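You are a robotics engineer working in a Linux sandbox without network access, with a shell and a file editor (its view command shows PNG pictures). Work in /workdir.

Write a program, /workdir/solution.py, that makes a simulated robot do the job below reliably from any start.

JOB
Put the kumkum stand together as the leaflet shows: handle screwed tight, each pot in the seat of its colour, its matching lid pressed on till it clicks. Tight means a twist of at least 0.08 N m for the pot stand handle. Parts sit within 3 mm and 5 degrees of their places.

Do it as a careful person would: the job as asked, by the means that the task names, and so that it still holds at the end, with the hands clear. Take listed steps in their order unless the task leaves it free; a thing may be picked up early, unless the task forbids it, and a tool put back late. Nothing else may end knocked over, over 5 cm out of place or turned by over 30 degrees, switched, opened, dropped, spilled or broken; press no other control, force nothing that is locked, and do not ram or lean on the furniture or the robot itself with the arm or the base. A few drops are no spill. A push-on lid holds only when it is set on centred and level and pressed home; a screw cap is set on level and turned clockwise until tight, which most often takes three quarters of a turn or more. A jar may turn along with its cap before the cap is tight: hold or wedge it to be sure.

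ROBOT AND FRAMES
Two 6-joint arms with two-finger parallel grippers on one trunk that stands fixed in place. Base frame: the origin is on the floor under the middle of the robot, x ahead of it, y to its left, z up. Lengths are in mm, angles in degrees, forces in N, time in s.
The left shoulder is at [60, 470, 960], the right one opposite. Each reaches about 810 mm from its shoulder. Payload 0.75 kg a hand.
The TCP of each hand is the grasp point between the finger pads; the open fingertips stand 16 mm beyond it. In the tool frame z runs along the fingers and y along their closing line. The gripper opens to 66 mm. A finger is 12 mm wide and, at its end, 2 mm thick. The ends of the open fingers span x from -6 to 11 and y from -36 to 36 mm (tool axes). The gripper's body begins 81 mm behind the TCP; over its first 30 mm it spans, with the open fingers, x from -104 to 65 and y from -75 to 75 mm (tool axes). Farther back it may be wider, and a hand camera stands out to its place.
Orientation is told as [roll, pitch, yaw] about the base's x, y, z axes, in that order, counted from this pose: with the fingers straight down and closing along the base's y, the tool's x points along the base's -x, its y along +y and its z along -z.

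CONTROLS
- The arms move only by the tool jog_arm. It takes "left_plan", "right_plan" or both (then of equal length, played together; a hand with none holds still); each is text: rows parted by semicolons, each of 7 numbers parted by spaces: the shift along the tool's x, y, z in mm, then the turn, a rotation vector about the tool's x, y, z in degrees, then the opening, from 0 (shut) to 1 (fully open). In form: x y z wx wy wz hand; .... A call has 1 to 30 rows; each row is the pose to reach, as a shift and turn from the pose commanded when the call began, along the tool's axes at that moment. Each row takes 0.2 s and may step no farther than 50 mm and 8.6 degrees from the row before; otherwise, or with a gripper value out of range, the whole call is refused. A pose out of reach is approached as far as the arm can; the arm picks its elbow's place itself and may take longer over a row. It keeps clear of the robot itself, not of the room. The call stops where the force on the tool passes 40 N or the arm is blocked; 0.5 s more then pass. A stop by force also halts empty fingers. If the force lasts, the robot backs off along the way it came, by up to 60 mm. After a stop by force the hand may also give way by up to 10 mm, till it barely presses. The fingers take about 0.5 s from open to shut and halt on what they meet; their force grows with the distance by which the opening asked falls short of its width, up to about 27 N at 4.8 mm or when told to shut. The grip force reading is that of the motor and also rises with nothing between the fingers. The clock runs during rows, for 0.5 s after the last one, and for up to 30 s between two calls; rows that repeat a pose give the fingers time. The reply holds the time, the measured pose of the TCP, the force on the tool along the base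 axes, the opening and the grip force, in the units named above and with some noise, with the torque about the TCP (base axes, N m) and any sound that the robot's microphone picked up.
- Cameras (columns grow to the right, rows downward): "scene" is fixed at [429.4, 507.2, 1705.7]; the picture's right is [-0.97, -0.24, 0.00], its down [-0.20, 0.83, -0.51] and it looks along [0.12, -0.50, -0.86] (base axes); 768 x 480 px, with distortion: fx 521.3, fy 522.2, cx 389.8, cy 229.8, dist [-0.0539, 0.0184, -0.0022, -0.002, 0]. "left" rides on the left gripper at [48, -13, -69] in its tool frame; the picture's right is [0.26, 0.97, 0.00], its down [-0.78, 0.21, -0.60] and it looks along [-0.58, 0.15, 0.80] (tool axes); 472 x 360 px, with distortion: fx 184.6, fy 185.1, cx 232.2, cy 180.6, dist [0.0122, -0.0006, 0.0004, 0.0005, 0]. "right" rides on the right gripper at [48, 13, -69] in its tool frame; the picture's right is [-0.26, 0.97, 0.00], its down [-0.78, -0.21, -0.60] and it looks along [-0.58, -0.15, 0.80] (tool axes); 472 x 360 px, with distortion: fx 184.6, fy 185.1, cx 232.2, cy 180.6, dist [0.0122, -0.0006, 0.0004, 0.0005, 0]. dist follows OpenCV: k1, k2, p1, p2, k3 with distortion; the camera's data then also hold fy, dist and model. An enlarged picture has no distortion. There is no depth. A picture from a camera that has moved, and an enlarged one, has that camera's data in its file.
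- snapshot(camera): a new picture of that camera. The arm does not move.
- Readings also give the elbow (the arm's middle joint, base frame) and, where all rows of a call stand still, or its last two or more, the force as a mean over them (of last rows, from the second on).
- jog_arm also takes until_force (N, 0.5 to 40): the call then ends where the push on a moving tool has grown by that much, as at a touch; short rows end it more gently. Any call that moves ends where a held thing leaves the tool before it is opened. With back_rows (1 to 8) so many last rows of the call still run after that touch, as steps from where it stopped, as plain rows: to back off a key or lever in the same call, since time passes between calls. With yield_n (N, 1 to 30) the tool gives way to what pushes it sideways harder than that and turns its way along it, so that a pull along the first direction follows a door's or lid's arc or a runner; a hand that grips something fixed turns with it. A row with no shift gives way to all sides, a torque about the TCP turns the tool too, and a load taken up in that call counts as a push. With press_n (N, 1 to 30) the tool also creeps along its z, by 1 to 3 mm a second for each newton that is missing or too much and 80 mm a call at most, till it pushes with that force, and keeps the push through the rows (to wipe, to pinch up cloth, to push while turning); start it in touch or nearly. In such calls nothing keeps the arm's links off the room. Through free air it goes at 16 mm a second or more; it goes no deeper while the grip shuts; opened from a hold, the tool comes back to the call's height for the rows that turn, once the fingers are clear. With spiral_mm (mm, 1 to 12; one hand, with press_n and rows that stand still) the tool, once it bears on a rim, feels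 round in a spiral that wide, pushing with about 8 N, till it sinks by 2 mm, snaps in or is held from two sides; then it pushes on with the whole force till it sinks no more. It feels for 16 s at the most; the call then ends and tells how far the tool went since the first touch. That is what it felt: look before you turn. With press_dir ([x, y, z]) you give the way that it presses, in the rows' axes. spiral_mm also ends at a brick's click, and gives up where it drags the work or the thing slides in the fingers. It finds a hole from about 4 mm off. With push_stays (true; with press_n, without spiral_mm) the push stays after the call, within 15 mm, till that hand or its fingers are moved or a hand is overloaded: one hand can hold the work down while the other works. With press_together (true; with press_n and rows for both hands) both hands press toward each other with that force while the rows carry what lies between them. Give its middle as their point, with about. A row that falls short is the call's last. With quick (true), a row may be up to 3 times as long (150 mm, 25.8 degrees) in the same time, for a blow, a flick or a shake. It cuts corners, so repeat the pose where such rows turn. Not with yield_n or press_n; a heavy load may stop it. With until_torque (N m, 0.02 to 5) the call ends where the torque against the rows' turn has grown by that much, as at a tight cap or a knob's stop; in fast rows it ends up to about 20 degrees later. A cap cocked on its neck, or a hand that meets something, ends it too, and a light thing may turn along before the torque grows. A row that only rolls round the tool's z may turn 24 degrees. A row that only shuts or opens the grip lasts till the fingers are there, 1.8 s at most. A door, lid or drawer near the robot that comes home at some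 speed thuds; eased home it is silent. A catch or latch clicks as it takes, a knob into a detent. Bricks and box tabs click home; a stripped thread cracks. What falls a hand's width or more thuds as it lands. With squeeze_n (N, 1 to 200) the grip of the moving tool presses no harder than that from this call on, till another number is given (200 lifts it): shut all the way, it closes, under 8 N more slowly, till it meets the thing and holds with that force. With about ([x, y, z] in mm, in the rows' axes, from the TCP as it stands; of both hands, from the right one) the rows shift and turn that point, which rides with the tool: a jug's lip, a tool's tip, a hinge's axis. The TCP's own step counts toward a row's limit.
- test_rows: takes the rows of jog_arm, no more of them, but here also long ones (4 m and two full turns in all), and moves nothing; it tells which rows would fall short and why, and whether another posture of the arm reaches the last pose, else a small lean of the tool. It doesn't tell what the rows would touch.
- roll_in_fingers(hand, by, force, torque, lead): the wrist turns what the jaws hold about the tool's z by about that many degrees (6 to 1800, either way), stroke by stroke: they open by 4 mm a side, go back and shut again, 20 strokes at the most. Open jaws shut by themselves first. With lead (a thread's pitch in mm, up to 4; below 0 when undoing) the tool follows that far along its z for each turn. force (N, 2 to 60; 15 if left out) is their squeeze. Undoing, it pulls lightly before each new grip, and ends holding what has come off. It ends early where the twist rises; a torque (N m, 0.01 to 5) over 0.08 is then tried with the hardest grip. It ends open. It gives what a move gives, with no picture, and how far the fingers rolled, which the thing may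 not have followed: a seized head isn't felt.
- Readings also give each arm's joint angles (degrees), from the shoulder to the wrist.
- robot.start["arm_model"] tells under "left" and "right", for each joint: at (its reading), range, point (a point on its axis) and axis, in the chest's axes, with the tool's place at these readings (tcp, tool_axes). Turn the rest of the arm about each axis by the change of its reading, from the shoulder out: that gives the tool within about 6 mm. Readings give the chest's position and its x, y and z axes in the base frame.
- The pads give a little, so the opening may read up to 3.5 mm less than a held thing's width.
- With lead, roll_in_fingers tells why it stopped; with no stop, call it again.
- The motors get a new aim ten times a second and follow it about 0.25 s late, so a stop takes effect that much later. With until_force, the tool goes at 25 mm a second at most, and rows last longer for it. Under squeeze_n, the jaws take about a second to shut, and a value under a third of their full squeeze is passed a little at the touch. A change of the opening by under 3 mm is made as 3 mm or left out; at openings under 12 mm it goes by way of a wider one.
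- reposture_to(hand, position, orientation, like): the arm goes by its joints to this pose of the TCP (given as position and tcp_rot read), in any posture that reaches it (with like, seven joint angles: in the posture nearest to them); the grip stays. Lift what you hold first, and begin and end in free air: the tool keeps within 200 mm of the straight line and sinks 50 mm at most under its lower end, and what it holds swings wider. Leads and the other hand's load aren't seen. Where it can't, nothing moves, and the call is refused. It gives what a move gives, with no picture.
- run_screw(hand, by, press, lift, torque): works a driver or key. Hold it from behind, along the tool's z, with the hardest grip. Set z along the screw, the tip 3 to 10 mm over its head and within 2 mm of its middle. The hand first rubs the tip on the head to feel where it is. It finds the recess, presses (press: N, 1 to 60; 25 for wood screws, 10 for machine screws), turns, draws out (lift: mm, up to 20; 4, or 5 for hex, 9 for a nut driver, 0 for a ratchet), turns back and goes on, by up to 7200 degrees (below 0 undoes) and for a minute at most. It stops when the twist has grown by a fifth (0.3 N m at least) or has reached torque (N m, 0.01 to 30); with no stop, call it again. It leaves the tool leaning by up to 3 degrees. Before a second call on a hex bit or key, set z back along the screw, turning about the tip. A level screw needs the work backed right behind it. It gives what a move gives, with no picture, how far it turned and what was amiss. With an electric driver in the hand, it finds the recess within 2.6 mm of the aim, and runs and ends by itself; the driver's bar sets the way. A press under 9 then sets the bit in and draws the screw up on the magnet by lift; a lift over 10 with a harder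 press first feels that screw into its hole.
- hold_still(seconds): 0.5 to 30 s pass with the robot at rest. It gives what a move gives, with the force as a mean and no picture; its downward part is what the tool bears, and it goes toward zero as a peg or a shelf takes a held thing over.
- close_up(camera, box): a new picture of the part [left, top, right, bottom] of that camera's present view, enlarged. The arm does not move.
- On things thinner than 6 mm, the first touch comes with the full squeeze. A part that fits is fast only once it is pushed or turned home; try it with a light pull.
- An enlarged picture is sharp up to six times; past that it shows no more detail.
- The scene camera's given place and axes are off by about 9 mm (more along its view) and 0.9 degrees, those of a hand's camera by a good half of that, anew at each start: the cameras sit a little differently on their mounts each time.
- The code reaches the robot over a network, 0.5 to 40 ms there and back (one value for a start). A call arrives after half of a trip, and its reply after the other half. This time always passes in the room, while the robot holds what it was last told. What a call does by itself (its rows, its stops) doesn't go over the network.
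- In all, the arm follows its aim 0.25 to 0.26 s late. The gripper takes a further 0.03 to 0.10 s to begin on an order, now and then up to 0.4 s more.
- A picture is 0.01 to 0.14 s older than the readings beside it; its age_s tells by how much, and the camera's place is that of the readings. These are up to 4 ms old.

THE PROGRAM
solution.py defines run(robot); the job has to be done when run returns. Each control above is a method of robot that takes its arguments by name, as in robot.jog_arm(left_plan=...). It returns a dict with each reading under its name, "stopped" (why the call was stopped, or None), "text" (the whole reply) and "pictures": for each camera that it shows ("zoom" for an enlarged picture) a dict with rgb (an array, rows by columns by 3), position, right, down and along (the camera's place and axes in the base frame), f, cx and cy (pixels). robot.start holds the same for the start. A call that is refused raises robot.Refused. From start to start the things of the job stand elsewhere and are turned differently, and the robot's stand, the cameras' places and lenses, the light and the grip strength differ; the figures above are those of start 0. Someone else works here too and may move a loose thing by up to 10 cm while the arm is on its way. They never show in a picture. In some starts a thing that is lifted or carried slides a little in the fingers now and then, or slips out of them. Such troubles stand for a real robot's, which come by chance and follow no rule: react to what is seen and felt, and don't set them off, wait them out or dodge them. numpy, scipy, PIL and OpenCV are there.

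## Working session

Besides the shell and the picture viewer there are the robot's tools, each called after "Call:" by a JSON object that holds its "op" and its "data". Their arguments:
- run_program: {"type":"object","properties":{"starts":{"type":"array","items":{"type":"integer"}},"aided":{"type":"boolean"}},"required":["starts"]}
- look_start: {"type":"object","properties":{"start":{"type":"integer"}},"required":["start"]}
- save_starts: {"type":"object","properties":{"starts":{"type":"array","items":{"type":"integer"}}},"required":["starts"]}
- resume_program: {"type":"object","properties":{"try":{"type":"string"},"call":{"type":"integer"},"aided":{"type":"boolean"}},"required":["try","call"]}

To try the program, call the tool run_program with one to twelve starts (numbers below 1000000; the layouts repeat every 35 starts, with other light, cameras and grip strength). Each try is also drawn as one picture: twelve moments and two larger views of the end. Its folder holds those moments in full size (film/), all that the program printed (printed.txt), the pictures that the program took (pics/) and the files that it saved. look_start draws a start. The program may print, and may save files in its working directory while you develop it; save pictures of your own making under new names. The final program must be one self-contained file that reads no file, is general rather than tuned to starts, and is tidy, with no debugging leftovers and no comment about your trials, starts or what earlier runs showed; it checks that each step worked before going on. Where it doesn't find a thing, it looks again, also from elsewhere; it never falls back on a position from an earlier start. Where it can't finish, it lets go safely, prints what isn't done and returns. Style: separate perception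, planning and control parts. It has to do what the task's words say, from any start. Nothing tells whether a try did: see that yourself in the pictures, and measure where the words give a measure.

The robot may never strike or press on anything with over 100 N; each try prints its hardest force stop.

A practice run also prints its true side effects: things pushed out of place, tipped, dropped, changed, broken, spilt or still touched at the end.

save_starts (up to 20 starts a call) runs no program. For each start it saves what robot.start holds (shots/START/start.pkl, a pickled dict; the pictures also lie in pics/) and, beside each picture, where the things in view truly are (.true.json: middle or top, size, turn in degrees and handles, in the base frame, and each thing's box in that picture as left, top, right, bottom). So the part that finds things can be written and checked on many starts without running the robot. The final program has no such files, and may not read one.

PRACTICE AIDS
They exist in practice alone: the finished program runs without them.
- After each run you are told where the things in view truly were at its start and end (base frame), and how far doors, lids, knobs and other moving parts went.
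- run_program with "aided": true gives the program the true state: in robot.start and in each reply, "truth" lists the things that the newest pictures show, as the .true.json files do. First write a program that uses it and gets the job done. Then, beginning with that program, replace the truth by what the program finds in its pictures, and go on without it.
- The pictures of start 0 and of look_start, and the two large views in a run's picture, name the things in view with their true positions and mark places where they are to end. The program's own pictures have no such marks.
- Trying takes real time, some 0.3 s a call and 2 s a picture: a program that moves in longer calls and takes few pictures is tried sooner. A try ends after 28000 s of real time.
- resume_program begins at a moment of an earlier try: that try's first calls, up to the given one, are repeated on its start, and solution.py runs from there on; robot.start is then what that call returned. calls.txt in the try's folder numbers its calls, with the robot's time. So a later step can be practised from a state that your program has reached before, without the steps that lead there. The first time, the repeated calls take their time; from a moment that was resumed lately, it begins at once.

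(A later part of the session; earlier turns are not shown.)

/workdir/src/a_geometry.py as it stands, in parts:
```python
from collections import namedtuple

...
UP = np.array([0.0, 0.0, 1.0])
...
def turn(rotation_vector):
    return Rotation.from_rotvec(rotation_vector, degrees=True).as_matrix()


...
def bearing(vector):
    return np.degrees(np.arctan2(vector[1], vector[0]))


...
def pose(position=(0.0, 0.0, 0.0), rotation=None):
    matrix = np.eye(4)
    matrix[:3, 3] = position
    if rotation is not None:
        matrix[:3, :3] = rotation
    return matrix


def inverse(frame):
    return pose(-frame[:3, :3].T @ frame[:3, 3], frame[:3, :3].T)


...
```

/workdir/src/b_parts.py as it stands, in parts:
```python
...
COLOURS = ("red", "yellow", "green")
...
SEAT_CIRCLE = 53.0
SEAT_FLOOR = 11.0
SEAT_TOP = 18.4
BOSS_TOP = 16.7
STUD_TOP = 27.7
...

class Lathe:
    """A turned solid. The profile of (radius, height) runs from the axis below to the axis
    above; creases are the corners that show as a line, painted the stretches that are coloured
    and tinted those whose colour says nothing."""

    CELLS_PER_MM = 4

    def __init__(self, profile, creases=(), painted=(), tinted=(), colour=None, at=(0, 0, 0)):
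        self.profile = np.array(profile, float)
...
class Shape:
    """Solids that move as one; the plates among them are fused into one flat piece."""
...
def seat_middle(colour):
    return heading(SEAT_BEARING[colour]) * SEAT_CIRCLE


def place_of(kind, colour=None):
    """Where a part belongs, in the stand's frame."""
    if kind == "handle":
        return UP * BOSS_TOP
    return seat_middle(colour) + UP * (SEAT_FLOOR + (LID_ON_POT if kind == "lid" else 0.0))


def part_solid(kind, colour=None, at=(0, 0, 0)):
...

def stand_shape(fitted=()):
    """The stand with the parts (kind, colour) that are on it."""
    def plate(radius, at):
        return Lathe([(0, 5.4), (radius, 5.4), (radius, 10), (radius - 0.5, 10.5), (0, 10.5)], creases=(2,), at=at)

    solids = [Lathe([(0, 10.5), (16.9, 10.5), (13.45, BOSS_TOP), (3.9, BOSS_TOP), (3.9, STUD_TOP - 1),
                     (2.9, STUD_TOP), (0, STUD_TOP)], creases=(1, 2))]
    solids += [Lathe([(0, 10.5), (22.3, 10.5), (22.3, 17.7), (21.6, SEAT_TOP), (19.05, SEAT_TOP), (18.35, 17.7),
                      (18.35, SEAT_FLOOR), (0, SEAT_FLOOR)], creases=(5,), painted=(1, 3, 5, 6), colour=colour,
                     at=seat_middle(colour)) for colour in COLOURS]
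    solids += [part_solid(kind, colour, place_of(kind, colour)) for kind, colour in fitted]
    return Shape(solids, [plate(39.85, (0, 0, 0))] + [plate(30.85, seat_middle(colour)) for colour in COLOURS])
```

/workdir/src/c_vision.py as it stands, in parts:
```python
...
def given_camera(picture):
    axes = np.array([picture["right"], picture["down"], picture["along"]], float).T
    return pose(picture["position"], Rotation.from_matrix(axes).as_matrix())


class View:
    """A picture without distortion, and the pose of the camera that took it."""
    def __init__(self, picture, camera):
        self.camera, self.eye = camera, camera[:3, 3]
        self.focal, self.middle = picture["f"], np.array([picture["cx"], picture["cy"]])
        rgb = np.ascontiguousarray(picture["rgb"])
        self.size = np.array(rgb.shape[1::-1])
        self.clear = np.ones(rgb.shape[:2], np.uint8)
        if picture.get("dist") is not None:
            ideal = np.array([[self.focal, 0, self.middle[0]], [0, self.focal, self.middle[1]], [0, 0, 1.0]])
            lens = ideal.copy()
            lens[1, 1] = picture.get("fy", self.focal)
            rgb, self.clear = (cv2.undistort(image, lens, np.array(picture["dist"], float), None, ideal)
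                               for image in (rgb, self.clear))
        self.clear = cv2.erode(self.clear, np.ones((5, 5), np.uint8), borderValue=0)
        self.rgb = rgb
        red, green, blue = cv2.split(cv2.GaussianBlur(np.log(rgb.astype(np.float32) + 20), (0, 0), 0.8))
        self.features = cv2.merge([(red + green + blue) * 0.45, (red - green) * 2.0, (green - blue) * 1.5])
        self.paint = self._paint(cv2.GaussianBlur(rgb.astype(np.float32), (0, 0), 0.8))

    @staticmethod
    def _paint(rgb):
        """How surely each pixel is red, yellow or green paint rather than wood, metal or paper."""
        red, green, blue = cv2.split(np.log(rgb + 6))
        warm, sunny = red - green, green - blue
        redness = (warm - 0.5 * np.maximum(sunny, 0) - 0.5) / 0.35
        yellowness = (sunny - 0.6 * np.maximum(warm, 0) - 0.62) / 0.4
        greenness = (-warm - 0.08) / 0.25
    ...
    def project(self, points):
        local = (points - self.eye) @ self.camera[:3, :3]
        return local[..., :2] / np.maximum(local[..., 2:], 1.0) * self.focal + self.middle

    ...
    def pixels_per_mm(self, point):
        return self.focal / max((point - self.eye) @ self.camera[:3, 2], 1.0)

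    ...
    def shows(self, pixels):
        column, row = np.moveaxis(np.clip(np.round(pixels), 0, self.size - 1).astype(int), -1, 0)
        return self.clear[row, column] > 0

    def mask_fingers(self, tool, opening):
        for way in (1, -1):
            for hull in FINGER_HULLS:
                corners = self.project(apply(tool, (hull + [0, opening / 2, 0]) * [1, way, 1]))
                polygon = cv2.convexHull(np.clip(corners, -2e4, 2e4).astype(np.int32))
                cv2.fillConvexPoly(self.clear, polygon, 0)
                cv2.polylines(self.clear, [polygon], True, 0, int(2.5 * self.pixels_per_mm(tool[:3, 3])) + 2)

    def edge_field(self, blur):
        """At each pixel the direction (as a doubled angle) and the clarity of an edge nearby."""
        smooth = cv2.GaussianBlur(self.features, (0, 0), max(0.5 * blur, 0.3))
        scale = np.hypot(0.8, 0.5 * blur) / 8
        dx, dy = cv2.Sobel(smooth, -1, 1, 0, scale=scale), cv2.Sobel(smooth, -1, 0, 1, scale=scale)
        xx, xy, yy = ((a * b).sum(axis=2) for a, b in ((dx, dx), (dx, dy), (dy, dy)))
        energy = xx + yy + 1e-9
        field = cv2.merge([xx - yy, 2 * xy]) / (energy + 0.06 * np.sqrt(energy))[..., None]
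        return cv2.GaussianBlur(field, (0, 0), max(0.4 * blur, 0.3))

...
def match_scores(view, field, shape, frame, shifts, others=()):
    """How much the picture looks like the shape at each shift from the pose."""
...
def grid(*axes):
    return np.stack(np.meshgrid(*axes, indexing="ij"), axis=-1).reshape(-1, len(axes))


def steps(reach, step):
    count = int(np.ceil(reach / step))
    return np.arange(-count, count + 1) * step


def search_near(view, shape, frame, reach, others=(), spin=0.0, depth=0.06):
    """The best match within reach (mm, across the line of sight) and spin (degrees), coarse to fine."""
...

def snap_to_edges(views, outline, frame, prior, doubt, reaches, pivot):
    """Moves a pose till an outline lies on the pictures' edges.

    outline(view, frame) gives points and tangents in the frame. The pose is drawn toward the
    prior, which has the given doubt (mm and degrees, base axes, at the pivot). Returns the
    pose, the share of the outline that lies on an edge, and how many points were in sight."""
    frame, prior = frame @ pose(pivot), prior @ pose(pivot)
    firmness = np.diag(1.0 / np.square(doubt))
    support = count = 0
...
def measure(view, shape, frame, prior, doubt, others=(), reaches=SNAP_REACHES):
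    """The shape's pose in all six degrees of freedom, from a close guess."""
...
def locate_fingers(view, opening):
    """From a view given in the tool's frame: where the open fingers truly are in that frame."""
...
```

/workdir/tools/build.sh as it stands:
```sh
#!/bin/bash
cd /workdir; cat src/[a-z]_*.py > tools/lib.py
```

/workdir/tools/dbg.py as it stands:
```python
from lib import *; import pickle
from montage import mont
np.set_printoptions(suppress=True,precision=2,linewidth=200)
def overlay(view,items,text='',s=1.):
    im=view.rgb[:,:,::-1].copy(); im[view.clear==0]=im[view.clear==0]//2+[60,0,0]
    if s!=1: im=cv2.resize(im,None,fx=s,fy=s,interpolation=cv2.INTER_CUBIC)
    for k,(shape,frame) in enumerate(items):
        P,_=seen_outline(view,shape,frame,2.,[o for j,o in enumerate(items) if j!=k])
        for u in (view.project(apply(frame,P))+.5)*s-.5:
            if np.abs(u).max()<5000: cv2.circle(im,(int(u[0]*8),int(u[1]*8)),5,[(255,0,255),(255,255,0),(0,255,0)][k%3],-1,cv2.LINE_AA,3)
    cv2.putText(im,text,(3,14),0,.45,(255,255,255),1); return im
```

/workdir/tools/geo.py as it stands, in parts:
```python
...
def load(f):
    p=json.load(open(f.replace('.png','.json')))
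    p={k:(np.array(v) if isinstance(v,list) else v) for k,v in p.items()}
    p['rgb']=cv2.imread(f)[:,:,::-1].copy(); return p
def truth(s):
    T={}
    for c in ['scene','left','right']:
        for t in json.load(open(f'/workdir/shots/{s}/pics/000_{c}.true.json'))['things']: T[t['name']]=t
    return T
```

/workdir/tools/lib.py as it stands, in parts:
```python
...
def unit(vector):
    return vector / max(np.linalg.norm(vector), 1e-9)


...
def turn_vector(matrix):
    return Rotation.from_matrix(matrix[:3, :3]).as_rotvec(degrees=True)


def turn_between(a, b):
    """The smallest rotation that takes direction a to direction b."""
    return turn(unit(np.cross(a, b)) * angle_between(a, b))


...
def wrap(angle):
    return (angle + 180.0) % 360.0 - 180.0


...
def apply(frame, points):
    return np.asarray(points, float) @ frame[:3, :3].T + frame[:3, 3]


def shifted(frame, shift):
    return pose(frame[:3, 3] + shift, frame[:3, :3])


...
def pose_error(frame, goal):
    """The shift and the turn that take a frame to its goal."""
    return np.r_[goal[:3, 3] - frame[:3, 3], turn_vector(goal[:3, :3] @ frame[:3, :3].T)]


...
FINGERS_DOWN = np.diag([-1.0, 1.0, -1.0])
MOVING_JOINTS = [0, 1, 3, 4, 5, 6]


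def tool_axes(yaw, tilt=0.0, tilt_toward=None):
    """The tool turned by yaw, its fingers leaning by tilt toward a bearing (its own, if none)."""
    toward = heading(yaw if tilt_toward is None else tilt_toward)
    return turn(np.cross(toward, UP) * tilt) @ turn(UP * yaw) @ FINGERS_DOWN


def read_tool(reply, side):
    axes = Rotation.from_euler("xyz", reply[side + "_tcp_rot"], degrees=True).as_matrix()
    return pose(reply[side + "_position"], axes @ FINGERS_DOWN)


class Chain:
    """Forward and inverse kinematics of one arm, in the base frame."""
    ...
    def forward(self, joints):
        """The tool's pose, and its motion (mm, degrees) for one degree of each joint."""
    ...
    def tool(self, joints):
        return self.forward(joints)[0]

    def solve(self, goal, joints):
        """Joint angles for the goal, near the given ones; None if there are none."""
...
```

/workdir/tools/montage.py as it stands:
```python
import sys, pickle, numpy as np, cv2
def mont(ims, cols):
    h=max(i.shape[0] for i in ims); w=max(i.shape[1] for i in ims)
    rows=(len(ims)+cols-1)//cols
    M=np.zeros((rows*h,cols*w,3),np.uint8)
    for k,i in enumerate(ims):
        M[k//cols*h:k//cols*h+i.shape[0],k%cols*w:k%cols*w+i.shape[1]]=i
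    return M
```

View /workdir/view/a.png

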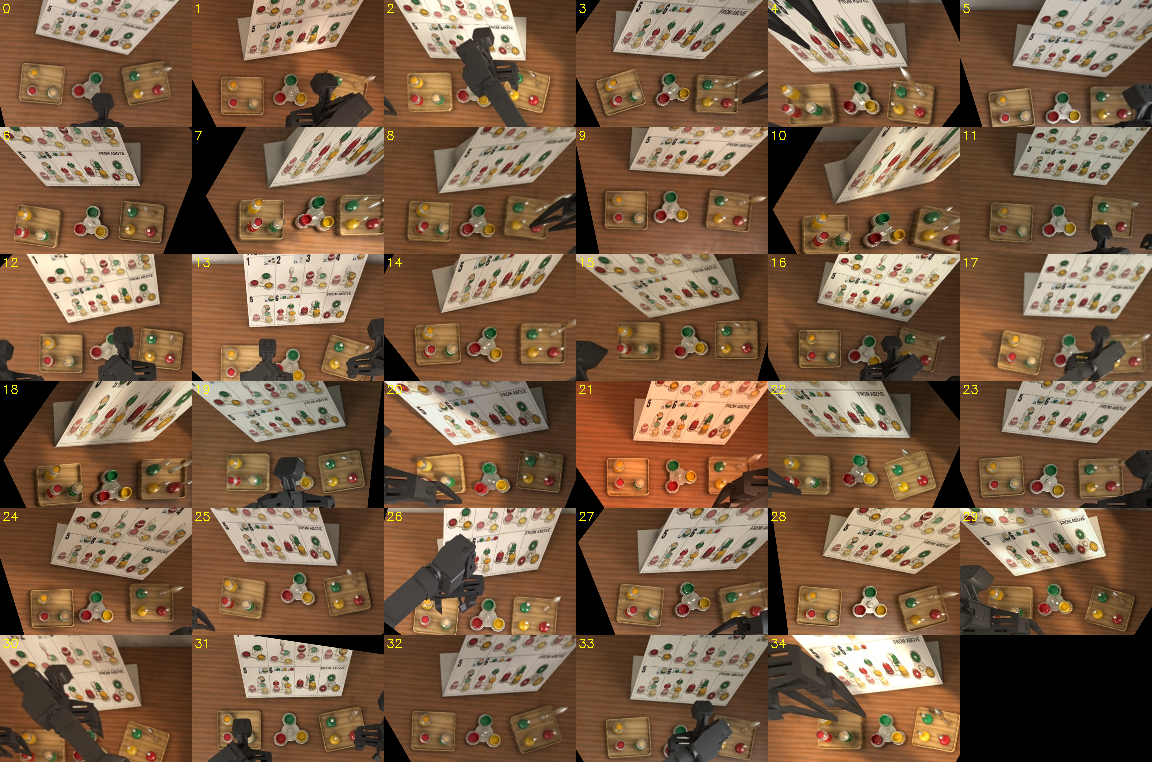

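```bash
cd /workdir; python - <<'E'
import re
s=open('src/b_parts.py').read()
old=s[s.index('def stand_shape'):]
new='''def seat_solid(colour, at=(0, 0, 0)):
    return Lathe([(0, 10.5), (22.3, 10.5), (22.3, 17.7), (21.6, SEAT_TOP), (19.05, SEAT_TOP), (18.35, 17.7),
                  (18.35, SEAT_FLOOR), (0, SEAT_FLOOR)], creases=(5,), painted=(1, 3, 5, 6), colour=colour, at=at)


def seat_shape(colour, fitted):
    """One seat with what is in it, about its own axis."""
    return Shape([seat_solid(colour)] + [part_solid(*part, place_of(*part) - seat_middle(colour))
                                         for part in fitted if part[1] == colour])


def stand_shape(fitted=()):
    """The stand with the parts (kind, colour) that are on it."""
    def plate(radius, at):
        return Lathe([(0, 5.4), (radius, 5.4), (radius, 10), (radius - 0.5, 10.5), (0, 10.5)], creases=(2,), at=at)

    solids = [Lathe([(0, 10.5), (16.9, 10.5), (13.45, BOSS_TOP), (3.9, BOSS_TOP), (3.9, STUD_TOP - 1),
                     (2.9, STUD_TOP), (0, STUD_TOP)], creases=(1, 2))]
    solids += [seat_solid(colour, seat_middle(colour)) for colour in COLOURS]
    solids += [part_solid(*part, place_of(*part)) for part in fitted]
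    return Shape(solids, [plate(39.85, (0, 0, 0))] + [plate(30.85, seat_middle(colour)) for colour in COLOURS])
'''
open('src/b_parts.py','w').write(s.replace(old,new))
s=open('src/c_vision.py').read()
s=s.replace('''        self.paint = self._paint(cv2.GaussianBlur(rgb.astype(np.float32), (0, 0), 0.8))
''','''        self.paint = self._paint(cv2.GaussianBlur(rgb.astype(np.float32), (0, 0), 0.8))
        self.fields = {}

    def seen_from(self, camera):
        """The same picture, with its camera's pose told in another frame."""
        other = copy.copy(self)
        other.camera, other.eye = camera, camera[:3, 3]
        return other
''')
s=s.replace('''        smooth = cv2.GaussianBlur(self.features, (0, 0), max(0.5 * blur, 0.3))
''','''        level = round(3 * np.log2(max(blur, 0.5)))
        if level not in self.fields:
            self.fields[level] = self._edge_field(2 ** (level / 3))
        return self.fields[level]

    def _edge_field(self, blur):
        smooth = cv2.GaussianBlur(self.features, (0, 0), max(0.5 * blur, 0.3))
''')
s=s.replace('''def snap_to_edges(''','''def scan(view, shape, around, reach, count):
    """The points of a level at which the picture looks most like a round shape, best first."""
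    tile, step = 63.0, 3.0
    shifts = grid(steps(tile / 2, step), steps(tile / 2, step), [0.0])
    found = []
    for middle in around + grid(steps(reach - tile / 2, tile), steps(reach - tile / 2, tile), [0.0]):
        scale = view.pixels_per_mm(middle)
        if on_table(middle, tile / 2) and 0.3 < scale < 20 and view.shows(view.project(middle + shifts)).any():
            scores = match_scores(view, view.edge_field(step * scale), shape, pose(middle), shifts)
            found.append((scores.max(), middle + shifts[scores.argmax()]))
    points = []
    for _, point in sorted(found, key=lambda each: -each[0]):
        if all(np.linalg.norm(point - other) > 15 for other in points):
            points.append(point)
    return points[:count]


def stand_guesses(view, fitted, around, reach, count):
    """Poses of the stand that pairs of seats suggest, best first."""
    seats = {colour: scan(view, seat_shape(colour, fitted), around, reach + SEAT_CIRCLE, 4) for colour in COLOURS}
    shape, found = stand_shape(fitted), []
    for first, second in itertools.combinations(COLOURS, 2):
        span = seat_middle(second) - seat_middle(first)
        for a, b in itertools.product(seats[first], seats[second]):
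            if abs(np.linalg.norm(b - a) / np.linalg.norm(span) - 1) < 0.2:
                axes = turn(UP * (bearing(b - a) - bearing(span)))
                frame = pose((a + b) / 2 - axes @ (seat_middle(first) + span / 2), axes)
                field = view.edge_field(5 * view.pixels_per_mm(frame[:3, 3]))
                found.append((match_scores(view, field, shape, frame, np.zeros((1, 3)))[0], frame))
    return [frame for _, frame in sorted(found, key=lambda each: -each[0])[:count]]


def snap_to_edges(''')
open('src/c_vision.py','w').write(s)
s=open('src/a_geometry.py').read()
s=s.replace('from collections import namedtuple','import copy\nimport itertools\nfrom collections import namedtuple')
open('src/a_geometry.py','w').write(s)
s=open('src/b_parts.py').read()
s=s.replace('''class Lathe:''','''def on_table(point, margin=0.0):
    """Whether a point lies over the part of the table that the arms can work on."""
    return 215 - margin < point[0] < 730 + margin and abs(point[1]) < 500 + margin


class Lathe:''')
open('src/b_parts.py','w').write(s)
E
cd tools; ./build.sh; cat > t_det.py <<'E'
from dbg import *; import geo, time, sys
from multiprocessing import Pool
NAME={('handle',None):'pot stand handle'}
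for c in COLOURS: NAME['pot',c]=c+' powder pot'; NAME['lid',c]=c+' pot lid'
def one(s):
    st=pickle.load(open(f'../shots/{s}/start.pkl','rb')); T=geo.truth(s); out=[]
    for side in('left','right'):
        p=st['pictures'][side]; tool=read_tool(st,side); given=inverse(tool)@given_camera(p)
        F,sup=locate_fingers(View(p,given),66); mount=inverse(F)@given; out.append(('fingers',s,side,sup,F[:3,3]))
        v=View(p,tool@mount); v.mask_fingers(tool,66)
        for part in list(NAME)+['stand']:
            t0=time.time()
            if part=='stand': sh=stand_shape(); X=np.array(T['three-seat pot stand']['centre'])-[13,0,14]
            else: sh=Shape([part_solid(*part)]); X=np.array(T[NAME[part]]['centre']); X[2]=745
            if not v.shows(v.project(X)) or v.pixels_per_mm(X)<.45: continue
            G=stand_guesses(v,(),np.array([500,0,740.]),450,2) if part=='stand' else [pose(x) for x in scan(v,sh,np.array([500,0,745.]),500,4)]
            R=[]
            for g in G:
                m=measure(v,sh,search_near(v,sh,g,6,spin=4*(part=='stand'),depth=.1),g,[25,25,20,4,4,4]); R.append((np.linalg.norm((g[:3,3]-X)[:2]),m.support,m.paint,m.length))
            out.append((part,s,side,R,time.time()-t0))
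    return out
if __name__=='__main__':
    with Pool(2) as P: O=sum(P.map(one,range(35)),[])
    pickle.dump(O,open('det.pkl','wb'))
E
cat > t_det2.py <<'E'
import pickle, numpy as np
np.set_printoptions(suppress=True,precision=2,linewidth=200)
O=pickle.load(open('det.pkl','rb'))
print('fingers',np.percentile([o[3] for o in O if o[0]=='fingers'],[0,5,50]))
for part in dict.fromkeys(o[0] for o in O):
    if part=='fingers': continue
    L=[o for o in O if o[0]==part]; good=[];bad=[];miss=[];top=0
    for o in L:
        R=o[3]; g=[r for r in R if r[0]<45]
        if g: good.append(max(g,key=lambda r:r[1]+.6*r[2])[1:3])
        else: miss.append((o[1],o[2][0]))
        bad+=[r[1:3] for r in R if r[0]>=45]
        top+= bool(R) and max(R,key=lambda r:r[1]+.6*r[2])[0]<45
    print(part,len(L),'top',top,'miss',miss,'good',np.percentile(good,[0,10,50],axis=0).T.ravel() if good else '','bad',np.percentile(bad,[50,95,100],axis=0).T.ravel() if bad else '','t',np.mean([o[4] for o in L]).round(1))
E
export OMP_NUM_THREADS=1; time python t_det.py; python t_det2.py
```

```text
fingers [0.92 0.93 0.97]
('pot', 'red') 14 top 11 miss [(16, 'r'), (18, 'l'), (30, 'l')] good [0.71 0.71 0.76 0.32 0.36 0.58] bad [0.58 0.72 0.74 0.34 0.67 0.81] t 1.9
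('pot', 'green') 41 top 28 miss [(3, 'r'), (4, 'l'), (10, 'r'), (11, 'r'), (12, 'l'), (14, 'r'), (16, 'r'), (26, 'l'), (32, 'r')] good [0.51 0.58 0.63 0.13 0.24 0.61] bad [0.61 0.76 0.85 0.   0.56 0.7 ] t 1.8
('handle', None) 12 top 3 miss [(1, 'r'), (2, 'r'), (4, 'l'), (8, 'r'), (13, 'r'), (18, 'r'), (26, 'r'), (28, 'l')] good [0.46 0.47 0.56 0.   0.   0.  ] bad [0.45 0.66 0.75 0.   0.   0.  ] t 1.0
('lid', 'red') 29 top 24 miss [(2, 'l'), (7, 'l'), (8, 'l')] good [0.68 0.83 0.9  0.26 0.61 0.68] bad [0.78 0.91 0.97 0.   0.87 0.92] t 1.6
('lid', 'green') 13 top 10 miss [(4, 'l'), (28, 'l'), (33, 'r')] good [0.84 0.84 0.89 0.77 0.78 0.83] bad [0.79 0.94 0.97 0.   0.86 0.93] t 1.5
stand 18 top 18 miss [] good [0.55 0.58 0.64 0.47 0.52 0.57] bad [0.21 0.21 0.21 0.38 0.38 0.38] t 4.7
('lid', 'yellow') 40 top 32 miss [] good [0.68 0.71 0.79 0.23 0.5  0.67] bad [0.78 0.94 0.97 0.   0.84 0.91] t 1.6
('pot', 'yellow') 5 top 2 miss [(7, 'r'), (12, 'r'), (20, 'r')] good [0.58 0.59 0.6  0.52 0.52 0.55] bad [0.6  0.76 0.85 0.   0.51 0.56] t 2.0
real	3m14.873s
user	5m16.423s
sys	0m3.545s
```

```bash
cd /workdir; python - <<'E'
s=open('src/d_kinematics.py').read()
s=s.replace('''MOVING_JOINTS = [0, 1, 3, 4, 5, 6]
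''','''MOVING_JOINTS = [0, 1, 3, 4, 5, 6]
WRIST_TO_TOOL = 200.0
''')
s+='''
    def posture(self, goal):
        """Joint angles for the goal with the elbow up and room to move; None if there are none."""
        wrist = apply(goal, -UP * WRIST_TO_TOOL) - self.shoulder
        if not 250 < np.linalg.norm(wrist) < 583:
            return None
        waist = bearing(wrist)
        roll = wrap(waist - bearing(goal[:3, 1]) + 90)
        joints = self.solve(goal, [waist, 25, 75, 0, 70, roll])
        if joints is None:
            return None
        joints[5] = wrap(joints[5])
        roomy = (joints > self.limits[:, 0] + 6).all() and (joints < self.limits[:, 1] - 6).all()
        return joints if roomy and abs(joints[3]) < 60 and joints[4] > 12 else None

    def path(self, start, end, step):
        """Joint angles along a gently begun and ended move that keeps height and lean steady."""
        first, last = self.tool(start), self.tool(end)
        spin = (end[0] - end[5]) - (start[0] - start[5])
        rest = turn_vector(first[:3, :3].T @ turn(-UP * spin) @ last[:3, :3])
        wrists = [apply(tool, -UP * WRIST_TO_TOOL) for tool in (first, last)]
        length = max(np.linalg.norm(last[:3, 3] - first[:3, 3]), np.linalg.norm(wrists[1] - wrists[0])) / step
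        count = int(np.ceil(1.5 * max(length, (abs(spin) + np.linalg.norm(rest)) / 7.5))) + 1
        joints, path = start, []
        for share in np.arange(1, count) / count:
            share = share ** 2 * (3 - 2 * share)
            axes = turn(UP * spin * share) @ first[:3, :3] @ turn(rest * share)
            position = wrists[0] + (wrists[1] - wrists[0]) * share + axes[:, 2] * WRIST_TO_TOOL
            position[2] = first[2, 3] + (last[2, 3] - first[2, 3]) * share
            joints = self.solve(pose(position, axes), joints)
            if joints is None:
                joints = start + (end - start) * share
            path.append(joints)
        return path + [end]
'''
open('src/d_kinematics.py','w').write(s)
E
cat > src/f_control.py <<'E'


# ----------------------------------------------------------------------------------------
# Control: one arm with its camera
# ----------------------------------------------------------------------------------------

FULL_OPENING = 66.0


class Trouble(Exception):
    """A step did not work out; the message says what was seen or felt."""


class Arm:
    """Moves an arm whose joints are soft, rub, and read a little off.

    The true joint angles are the readings plus offsets, which are learnt from things that are
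    seen to stand level. A joint comes to rest short of its aim by a lag, which depends on the
    way that it last moved and is learnt from the readings."""

    def __init__(self, robot, side):
        self.robot, self.side = robot, side
        self.chain = Chain(robot.start, side)
        self.offsets = np.zeros(6)
        self.offset_doubt = np.diag(np.square([0.8, 0.9, 1.3, 2.0, 2.5, 1.0]))
        self.lags = np.array([[-0.12, -1.7, -0.1, -0.15, -1.1, -0.15], [0.1, 0.05, 0.6, 0.15, -0.8, 0.15]])
        self.ways = np.zeros(6, int)
        self.read = self.chain.home
        self.note(robot.start)
        self.aim = self.read + self.lags.mean(axis=0)
        self.opening = FULL_OPENING
        self.lens = robot.start["pictures"][side]
        self.given_mount = inverse(read_tool(robot.start, side)) @ given_camera(self.lens)
        self.mount = self.given_mount

    @property
    def joints(self):
        return self.read + self.offsets

    @property
    def tool(self):
        return self.chain.tool(self.joints)

    @property
    def width(self):
        return self.reply[self.side + "_grip_width"]

    def note(self, reply):
        self.reply = reply
        self.read = np.array(reply[self.side + "_joint angles"])[MOVING_JOINTS]
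        self._refine(read_tool(reply, self.side))
        return reply

    def _refine(self, read_pose):
        joints = self.chain.solve(read_pose, self.read)
        self.read = self.read if joints is None else joints

    # Moving

    def play(self, aims, **options):
        """Sends the aims (joint angles as commanded) as rows, in as few calls as will do."""
        rows, last = [], self.aim
        for aim in aims:
            change = pose_error(self.chain.tool(last), self.chain.tool(aim))
            count = int(max(np.linalg.norm(change[:3]) / 42, np.linalg.norm(change[3:]) / 8)) + 1
            rows += [last + (aim - last) * (k + 1) / count for k in range(count)]
            last = aim
        for begin in range(0, len(rows), 30):
            back = inverse(self.chain.tool(self.aim))
            moves = [back @ self.chain.tool(row) for row in rows[begin:begin + 30]]
            self.jog([np.r_[move[:3, 3], turn_vector(move)] for move in moves], **options)
            if self.reply["stopped"]:
                self.forget_aim()
                raise Trouble(f"the {self.side} arm stopped: {self.reply['stopped']}")
            self.aim = rows[begin:begin + 30][-1]

    def jog(self, rows, **options):
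        plan = ";".join(" ".join(f"{value:.3f}" for value in [*row, self.opening / FULL_OPENING]) for row in rows)
        return self.note(self.robot.jog_arm(**{self.side + "_plan": plan}, **options))

    def forget_aim(self):
        """After a call that chose its own aim, the next move has to learn it anew."""
        self.aim = self.read.copy()

    def follow(self, path, learn=True):
        """Leads the joints along a path of true angles, aiming ahead by their lags."""
        aims, last, aim = [], self.joints, self.aim
        for joints in path:
            moving = np.abs(joints - last) > 0.03
            self.ways = np.where(moving, joints > last, self.ways)
            aim = np.where(moving, joints - self.offsets + self.lags[self.ways, range(6)], aim)
            last = np.where(moving, joints, last)
            aims.append(aim)
        moved = aim != self.aim
        self.play(aims + aims[-1:])
        if learn:
            short = np.clip(last - self.joints, -2.5, 2.5) * moved
            self.lags += 0.5 * short
            self.lags[self.ways, range(6)] += 0.2 * np.clip(short, -0.4, 0.4)

    def move(self, goal, step=28.0, learn=True):
        joints = self.chain.posture(goal)
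        if joints is None:
            raise Trouble(f"the {self.side} arm does not reach {goal[:3, 3].round()}")
        self.follow(self.chain.path(self.joints, joints, step), learn)

    def grip(self, opening, **options):
        self.opening = opening
        self.jog(np.zeros((3, 6)), **options)

    # Seeing

    def look(self, points=None):
        """A view that shows these points (base frame) as large as may be; with none, the widest."""
        size = np.array(self.lens["rgb"].shape[1::-1], float)
        middle, zoom = size / 2, 1.0
        if points is not None:
            local = apply(inverse(self.tool @ self.mount), points)
            pixels = local[:, :2] / np.maximum(local[:, 2:], 1) * self.lens["f"] + [self.lens["cx"], self.lens["cy"]]
            low, high = np.clip([pixels.min(axis=0), pixels.max(axis=0)], 0, size)
            zoom = np.clip((size / np.maximum(high - low, 1)).min(), 1, 5)
            middle = np.clip((low + high) / 2, size / zoom / 2, size - size / zoom / 2)
        box = np.round(np.r_[middle - size / zoom / 2, middle + size / zoom / 2]).astype(int).tolist()
        picture = self.robot.close_up(camera=self.side, box=box)["pictures"]["zoom"]
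        self._refine(given_camera(picture) @ inverse(self.given_mount))
        view = View(picture, self.tool @ self.mount)
        view.mask_fingers(self.tool, self.width)
        return view

    def calibrate_camera(self):
        """Finds the camera's true place on the gripper from the open fingers."""
        fingers, support = locate_fingers(View(self.lens, self.given_mount), self.width)
        if support > 0.7:
            self.mount = inverse(fingers) @ self.given_mount
        return support > 0.7

    def learn_level(self, frame, height, doubt):
        """Corrects the offsets by a thing that was seen at this pose and is known to stand level
        at this height (doubt: of its height and its lean). Returns its corrected pose."""
        tool, jacobian = self.chain.forward(self.joints)
        rise = jacobian[2] + np.radians(np.cross(jacobian[3:].T, frame[:3, 3] - tool[:3, 3]))[:, 2]
        rows = np.array([rise, jacobian[3], jacobian[4]])
        errors = np.r_[height - frame[2, 3], turn_vector(turn_between(frame[:3, 2], UP))[:2]]
        self.offset_doubt += np.diag(np.square([0.0, 0.04, 0.06, 0.12, 0.12, 0.0]))
        noise = np.diag(np.square([doubt[0], doubt[1], doubt[1]]))
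        gain = self.offset_doubt @ rows.T @ np.linalg.inv(rows @ self.offset_doubt @ rows.T + noise)
        self.offsets = self.offsets + gain @ errors
        self.offset_doubt -= gain @ rows @ self.offset_doubt
        return self.tool @ inverse(tool) @ frame
E
cat > tools/probe.sh <<'E'
#!/bin/bash
# usage: probe.sh file  -> solution.py = lib + file
cd /workdir; cat src/[a-z]_*.py > tools/lib.py; cat tools/lib.py $1 > solution.py
E
chmod +x tools/probe.sh
cat > tools/p1.py <<'E'
import pickle
np.set_printoptions(suppress=True,precision=2,linewidth=200)
def vantage(arm,point,distance,tilt,swing=0):
    R=tool_axes(bearing(point-arm.chain.shoulder)+swing,tilt)
    return pose(point-R@(unit(np.array([-.15,0,1]))*distance+arm.mount[:3,3]),R)
def run(robot):
    L,R=Arm(robot,'left'),Arm(robot,'right'); out={}
    for a,y in((L,1),(R,-1)):
        print(a.calibrate_camera())
        a.move(shifted(a.tool,[0,0,max(0,950-a.tool[2,3])]))
        g=vantage(a,np.array([520,230*y,745.]),280,38); a.move(g); print(pose_error(a.tool,g),a.joints)
        out['over',a.side]=a.look()
    # gripper seen from the side
    R.move(pose([400,-100,880],tool_axes(0,0))); 
    for yaw in(-45,45,135):
        g=pose([400,-100,880],tool_axes(yaw,0)); R.move(g)
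        L.move(pose([330,130,880],tool_axes(-65,55))); out['grip',yaw]=(L.look([R.tool[:3,3]+[x,0,z] for x in(-130,130) for z in (-30,200)]),R.tool)
    L.move(vantage(L,np.array([520,230,745.]),280,38))
    rng=np.random.default_rng(0)
    for k in range(6):
        g=pose(np.array([305,0,830.])+rng.uniform(-40,40,3),tool_axes(rng.uniform(0,120),rng.uniform(0,10)))
        R.move(shifted(g,[0,0,25])); E=[]
        for dz in (12,6,3,0,0,0):
            G=shifted(g,[0,0,dz]); R.move(G,step=5); E.append(pose_error(R.tool,G)[:3])
        print(np.array(E).round(1).tolist())
    print(R.lags)
    pickle.dump(out,open('out.pkl','wb'))
E
tools/probe.sh tools/p1.py
```

```text
(no output)
```

Call:
{"op": "run_program", "data": {"starts": [4]}}

```text
start 4: the program crashed; ended at 8 s after 4 calls; force stops 0; side effects: none; picture: runs/010_start4/film.png
truly, at the start (base frame, mm): three-seat pot stand middle [491.0, -26.0, 754.0], turned -89.0 degrees; red powder pot middle [420.0, 237.0, 762.0], turned -85.0 degrees; yellow powder pot middle [498.0, 244.0, 762.0], turned -85.0 degrees; green powder pot middle [428.0, 148.0, 762.0], turned -85.0 degrees; pot stand handle middle [507.0, -291.0, 791.0], turned -97.0 degrees; red pot lid middle [430.0, -281.0, 763.0], turned -97.0 degrees; yellow pot lid middle [441.0, -192.0, 763.0], turned -97.0 degrees; green pot lid middle [518.0, -201.0, 763.0], turned -97.0 degrees; pot lid tray middle [473.0, -241.0, 748.0], turned -97.0 degrees; powder pot tray middle [462.0, 196.0, 746.0], turned -85.0 degrees; kumkum stand leaflet middle [722.0, -7.0, 873.0], turned -86.0 degrees
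truly, at the end (base frame, mm): three-seat pot stand middle [491.0, -26.0, 754.0], turned -89.0 degrees; red powder pot middle [420.0, 237.0, 762.0], turned -85.0 degrees; yellow powder pot middle [498.0, 244.0, 762.0], turned -85.0 degrees; green powder pot middle [428.0, 148.0, 762.0], turned -85.0 degrees; pot stand handle middle [507.0, -291.0, 791.0], turned -97.0 degrees; red pot lid middle [430.0, -281.0, 763.0], turned -97.0 degrees; yellow pot lid middle [441.0, -192.0, 763.0], turned -97.0 degrees; green pot lid middle [518.0, -201.0, 763.0], turned -97.0 degrees; powder pot tray middle [462.0, 196.0, 746.0], turned -85.0 degrees; pot lid tray middle [473.0, -241.0, 748.0], turned -97.0 degrees; kumkum stand leaflet middle [722.0, -7.0, 873.0], turned -86.0 degrees
True
[ 2.52 -1.66  0.08 -0.3  -0.07 -0.04] [ 24.7   -2.32 132.52   7.29  12.17  -9.55]
True
Traceback (most recent call last):
  File "solution.py", line 833, in run
    g=vantage(a,np.array([520,230*y,745.]),280,38); a.move(g); print(pose_error(a.tool,g),a.joints)
                                                    ~~~~~~^^^
  File "solution.py", line 777, in move
    raise Trouble(f"the {self.side} arm does not reach {goal[:3, 3].round()}")
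<run_path>.Trouble: the right arm does not reach [ 408. -303.  912.]
```

```bash
cd /workdir; sed -i 's/\[-.15,0,1\]/[-.4,0,1]/; s/280,38/280,22/g; s/pose(\[330,130,880\],tool_axes(-65,55))/pose([400,110,880],tool_axes(-65,30))/' tools/p1.py; tools/probe.sh tools/p1.py
```

```text
(no output)
```

Call:
{"op": "run_program", "data": {"starts": [4]}}

```text
start 4: the program crashed; ended at 114 s after 62 calls; force stops 0; side effects: none; picture: runs/011_start4/film.png
truly, at the start (base frame, mm): three-seat pot stand middle [491.0, -26.0, 754.0], turned -89.0 degrees; red powder pot middle [420.0, 237.0, 762.0], turned -85.0 degrees; yellow powder pot middle [498.0, 244.0, 762.0], turned -85.0 degrees; green powder pot middle [428.0, 148.0, 762.0], turned -85.0 degrees; pot stand handle middle [507.0, -291.0, 791.0], turned -97.0 degrees; red pot lid middle [430.0, -281.0, 763.0], turned -97.0 degrees; yellow pot lid middle [441.0, -192.0, 763.0], turned -97.0 degrees; green pot lid middle [518.0, -201.0, 763.0], turned -97.0 degrees; pot lid tray middle [473.0, -241.0, 748.0], turned -97.0 degrees; powder pot tray middle [462.0, 196.0, 746.0], turned -85.0 degrees; kumkum stand leaflet middle [722.0, -7.0, 873.0], turned -86.0 degrees
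truly, at the end (base frame, mm): three-seat pot stand middle [491.0, -26.0, 754.0], turned -89.0 degrees; red powder pot middle [420.0, 237.0, 762.0], turned -85.0 degrees; yellow powder pot middle [498.0, 244.0, 762.0], turned -85.0 degrees; green powder pot middle [428.0, 148.0, 762.0], turned -85.0 degrees; pot stand handle middle [507.0, -291.0, 791.0], turned -97.0 degrees; red pot lid middle [430.0, -281.0, 763.0], turned -97.0 degrees; yellow pot lid middle [441.0, -192.0, 763.0], turned -97.0 degrees; green pot lid middle [518.0, -201.0, 763.0], turned -97.0 degrees; powder pot tray middle [462.0, 196.0, 746.0], turned -85.0 degrees; pot lid tray middle [473.0, -241.0, 748.0], turned -97.0 degrees; kumkum stand leaflet middle [722.0, -7.0, 873.0], turned -86.0 degrees
True
[ 3.18 -1.67  1.35 -0.23 -0.44  0.04] [ 25.03   3.74 121.57   1.71  33.27  -3.87]
True
[ 1.8   0.83  2.76  0.27 -0.31  0.29] [ 25.37   0.97 124.13   1.11  33.37  -2.76]
[[0.5, 0.3, -0.2], [0.7, 0.6, 0.3], [0.1, -0.3, -0.3], [0.1, -0.1, 0.1], [0.8, -0.5, 0.3], [0.6, 0.5, 0.8]]
[[-0.5, -0.5, -0.1], [0.8, 0.0, 0.1], [1.2, -0.4, -0.0], [0.1, -0.5, -0.9], [-0.4, 0.1, -0.1], [-0.2, 0.4, 0.6]]
[[0.3, -0.2, 0.2], [1.0, 1.0, 1.2], [0.6, 0.2, 0.3], [-0.0, -1.1, -0.8], [0.1, 1.4, 1.0], [0.8, 0.2, 0.9]]
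[[-0.2, -0.8, -0.8], [-0.0, -0.2, 0.5], [0.3, 0.2, 0.4], [0.1, 0.1, 1.2], [-0.0, 0.5, 0.7], [0.9, 0.1, -0.5]]
[[-1.0, 1.3, -0.0], [0.1, 0.4, -1.4], [0.3, 0.8, 0.6], [-0.6, -0.3, 0.8], [0.6, 0.2, -1.5], [-1.1, -0.9, 0.5]]
[[-1.3, -0.0, -0.4], [-0.1, 0.1, 0.6], [1.7, -1.1, -0.3], [0.2, -0.2, -0.9], [0.5, 0.1, -0.0], [-0.7, -0.1, 0.7]]
[[-0.06 -2.06 -0.43 -0.56 -0.91 -0.08]
 [ 0.33 -0.46  0.18 -0.19 -0.63  0.5 ]]
Traceback (most recent call last):
  File "solution.py", line 849, in run
    pickle.dump(out,open('out.pkl','wb'))
    ~~~~~~~~~~~^^^^^^^^^^^^^^^^^^^^^^^^^^
_pickle.PicklingError: Can't pickle <class '<run_path>.View'>: import of module '<run_path>' failed
```

```bash
cd /workdir; ls runs/011_start4/pics | grep zoom.png; cd tools; python - <<'E'
import glob,cv2
from montage import mont
cv2.imwrite('../view/a.png',mont([cv2.imread(f)[::-1,::-1] for f in sorted(glob.glob('../runs/011_start4/pics/*zoom.png'))],3))
E
```

```text
004_zoom.png
007_zoom.png
014_zoom.png
018_zoom.png
022_zoom.png
```

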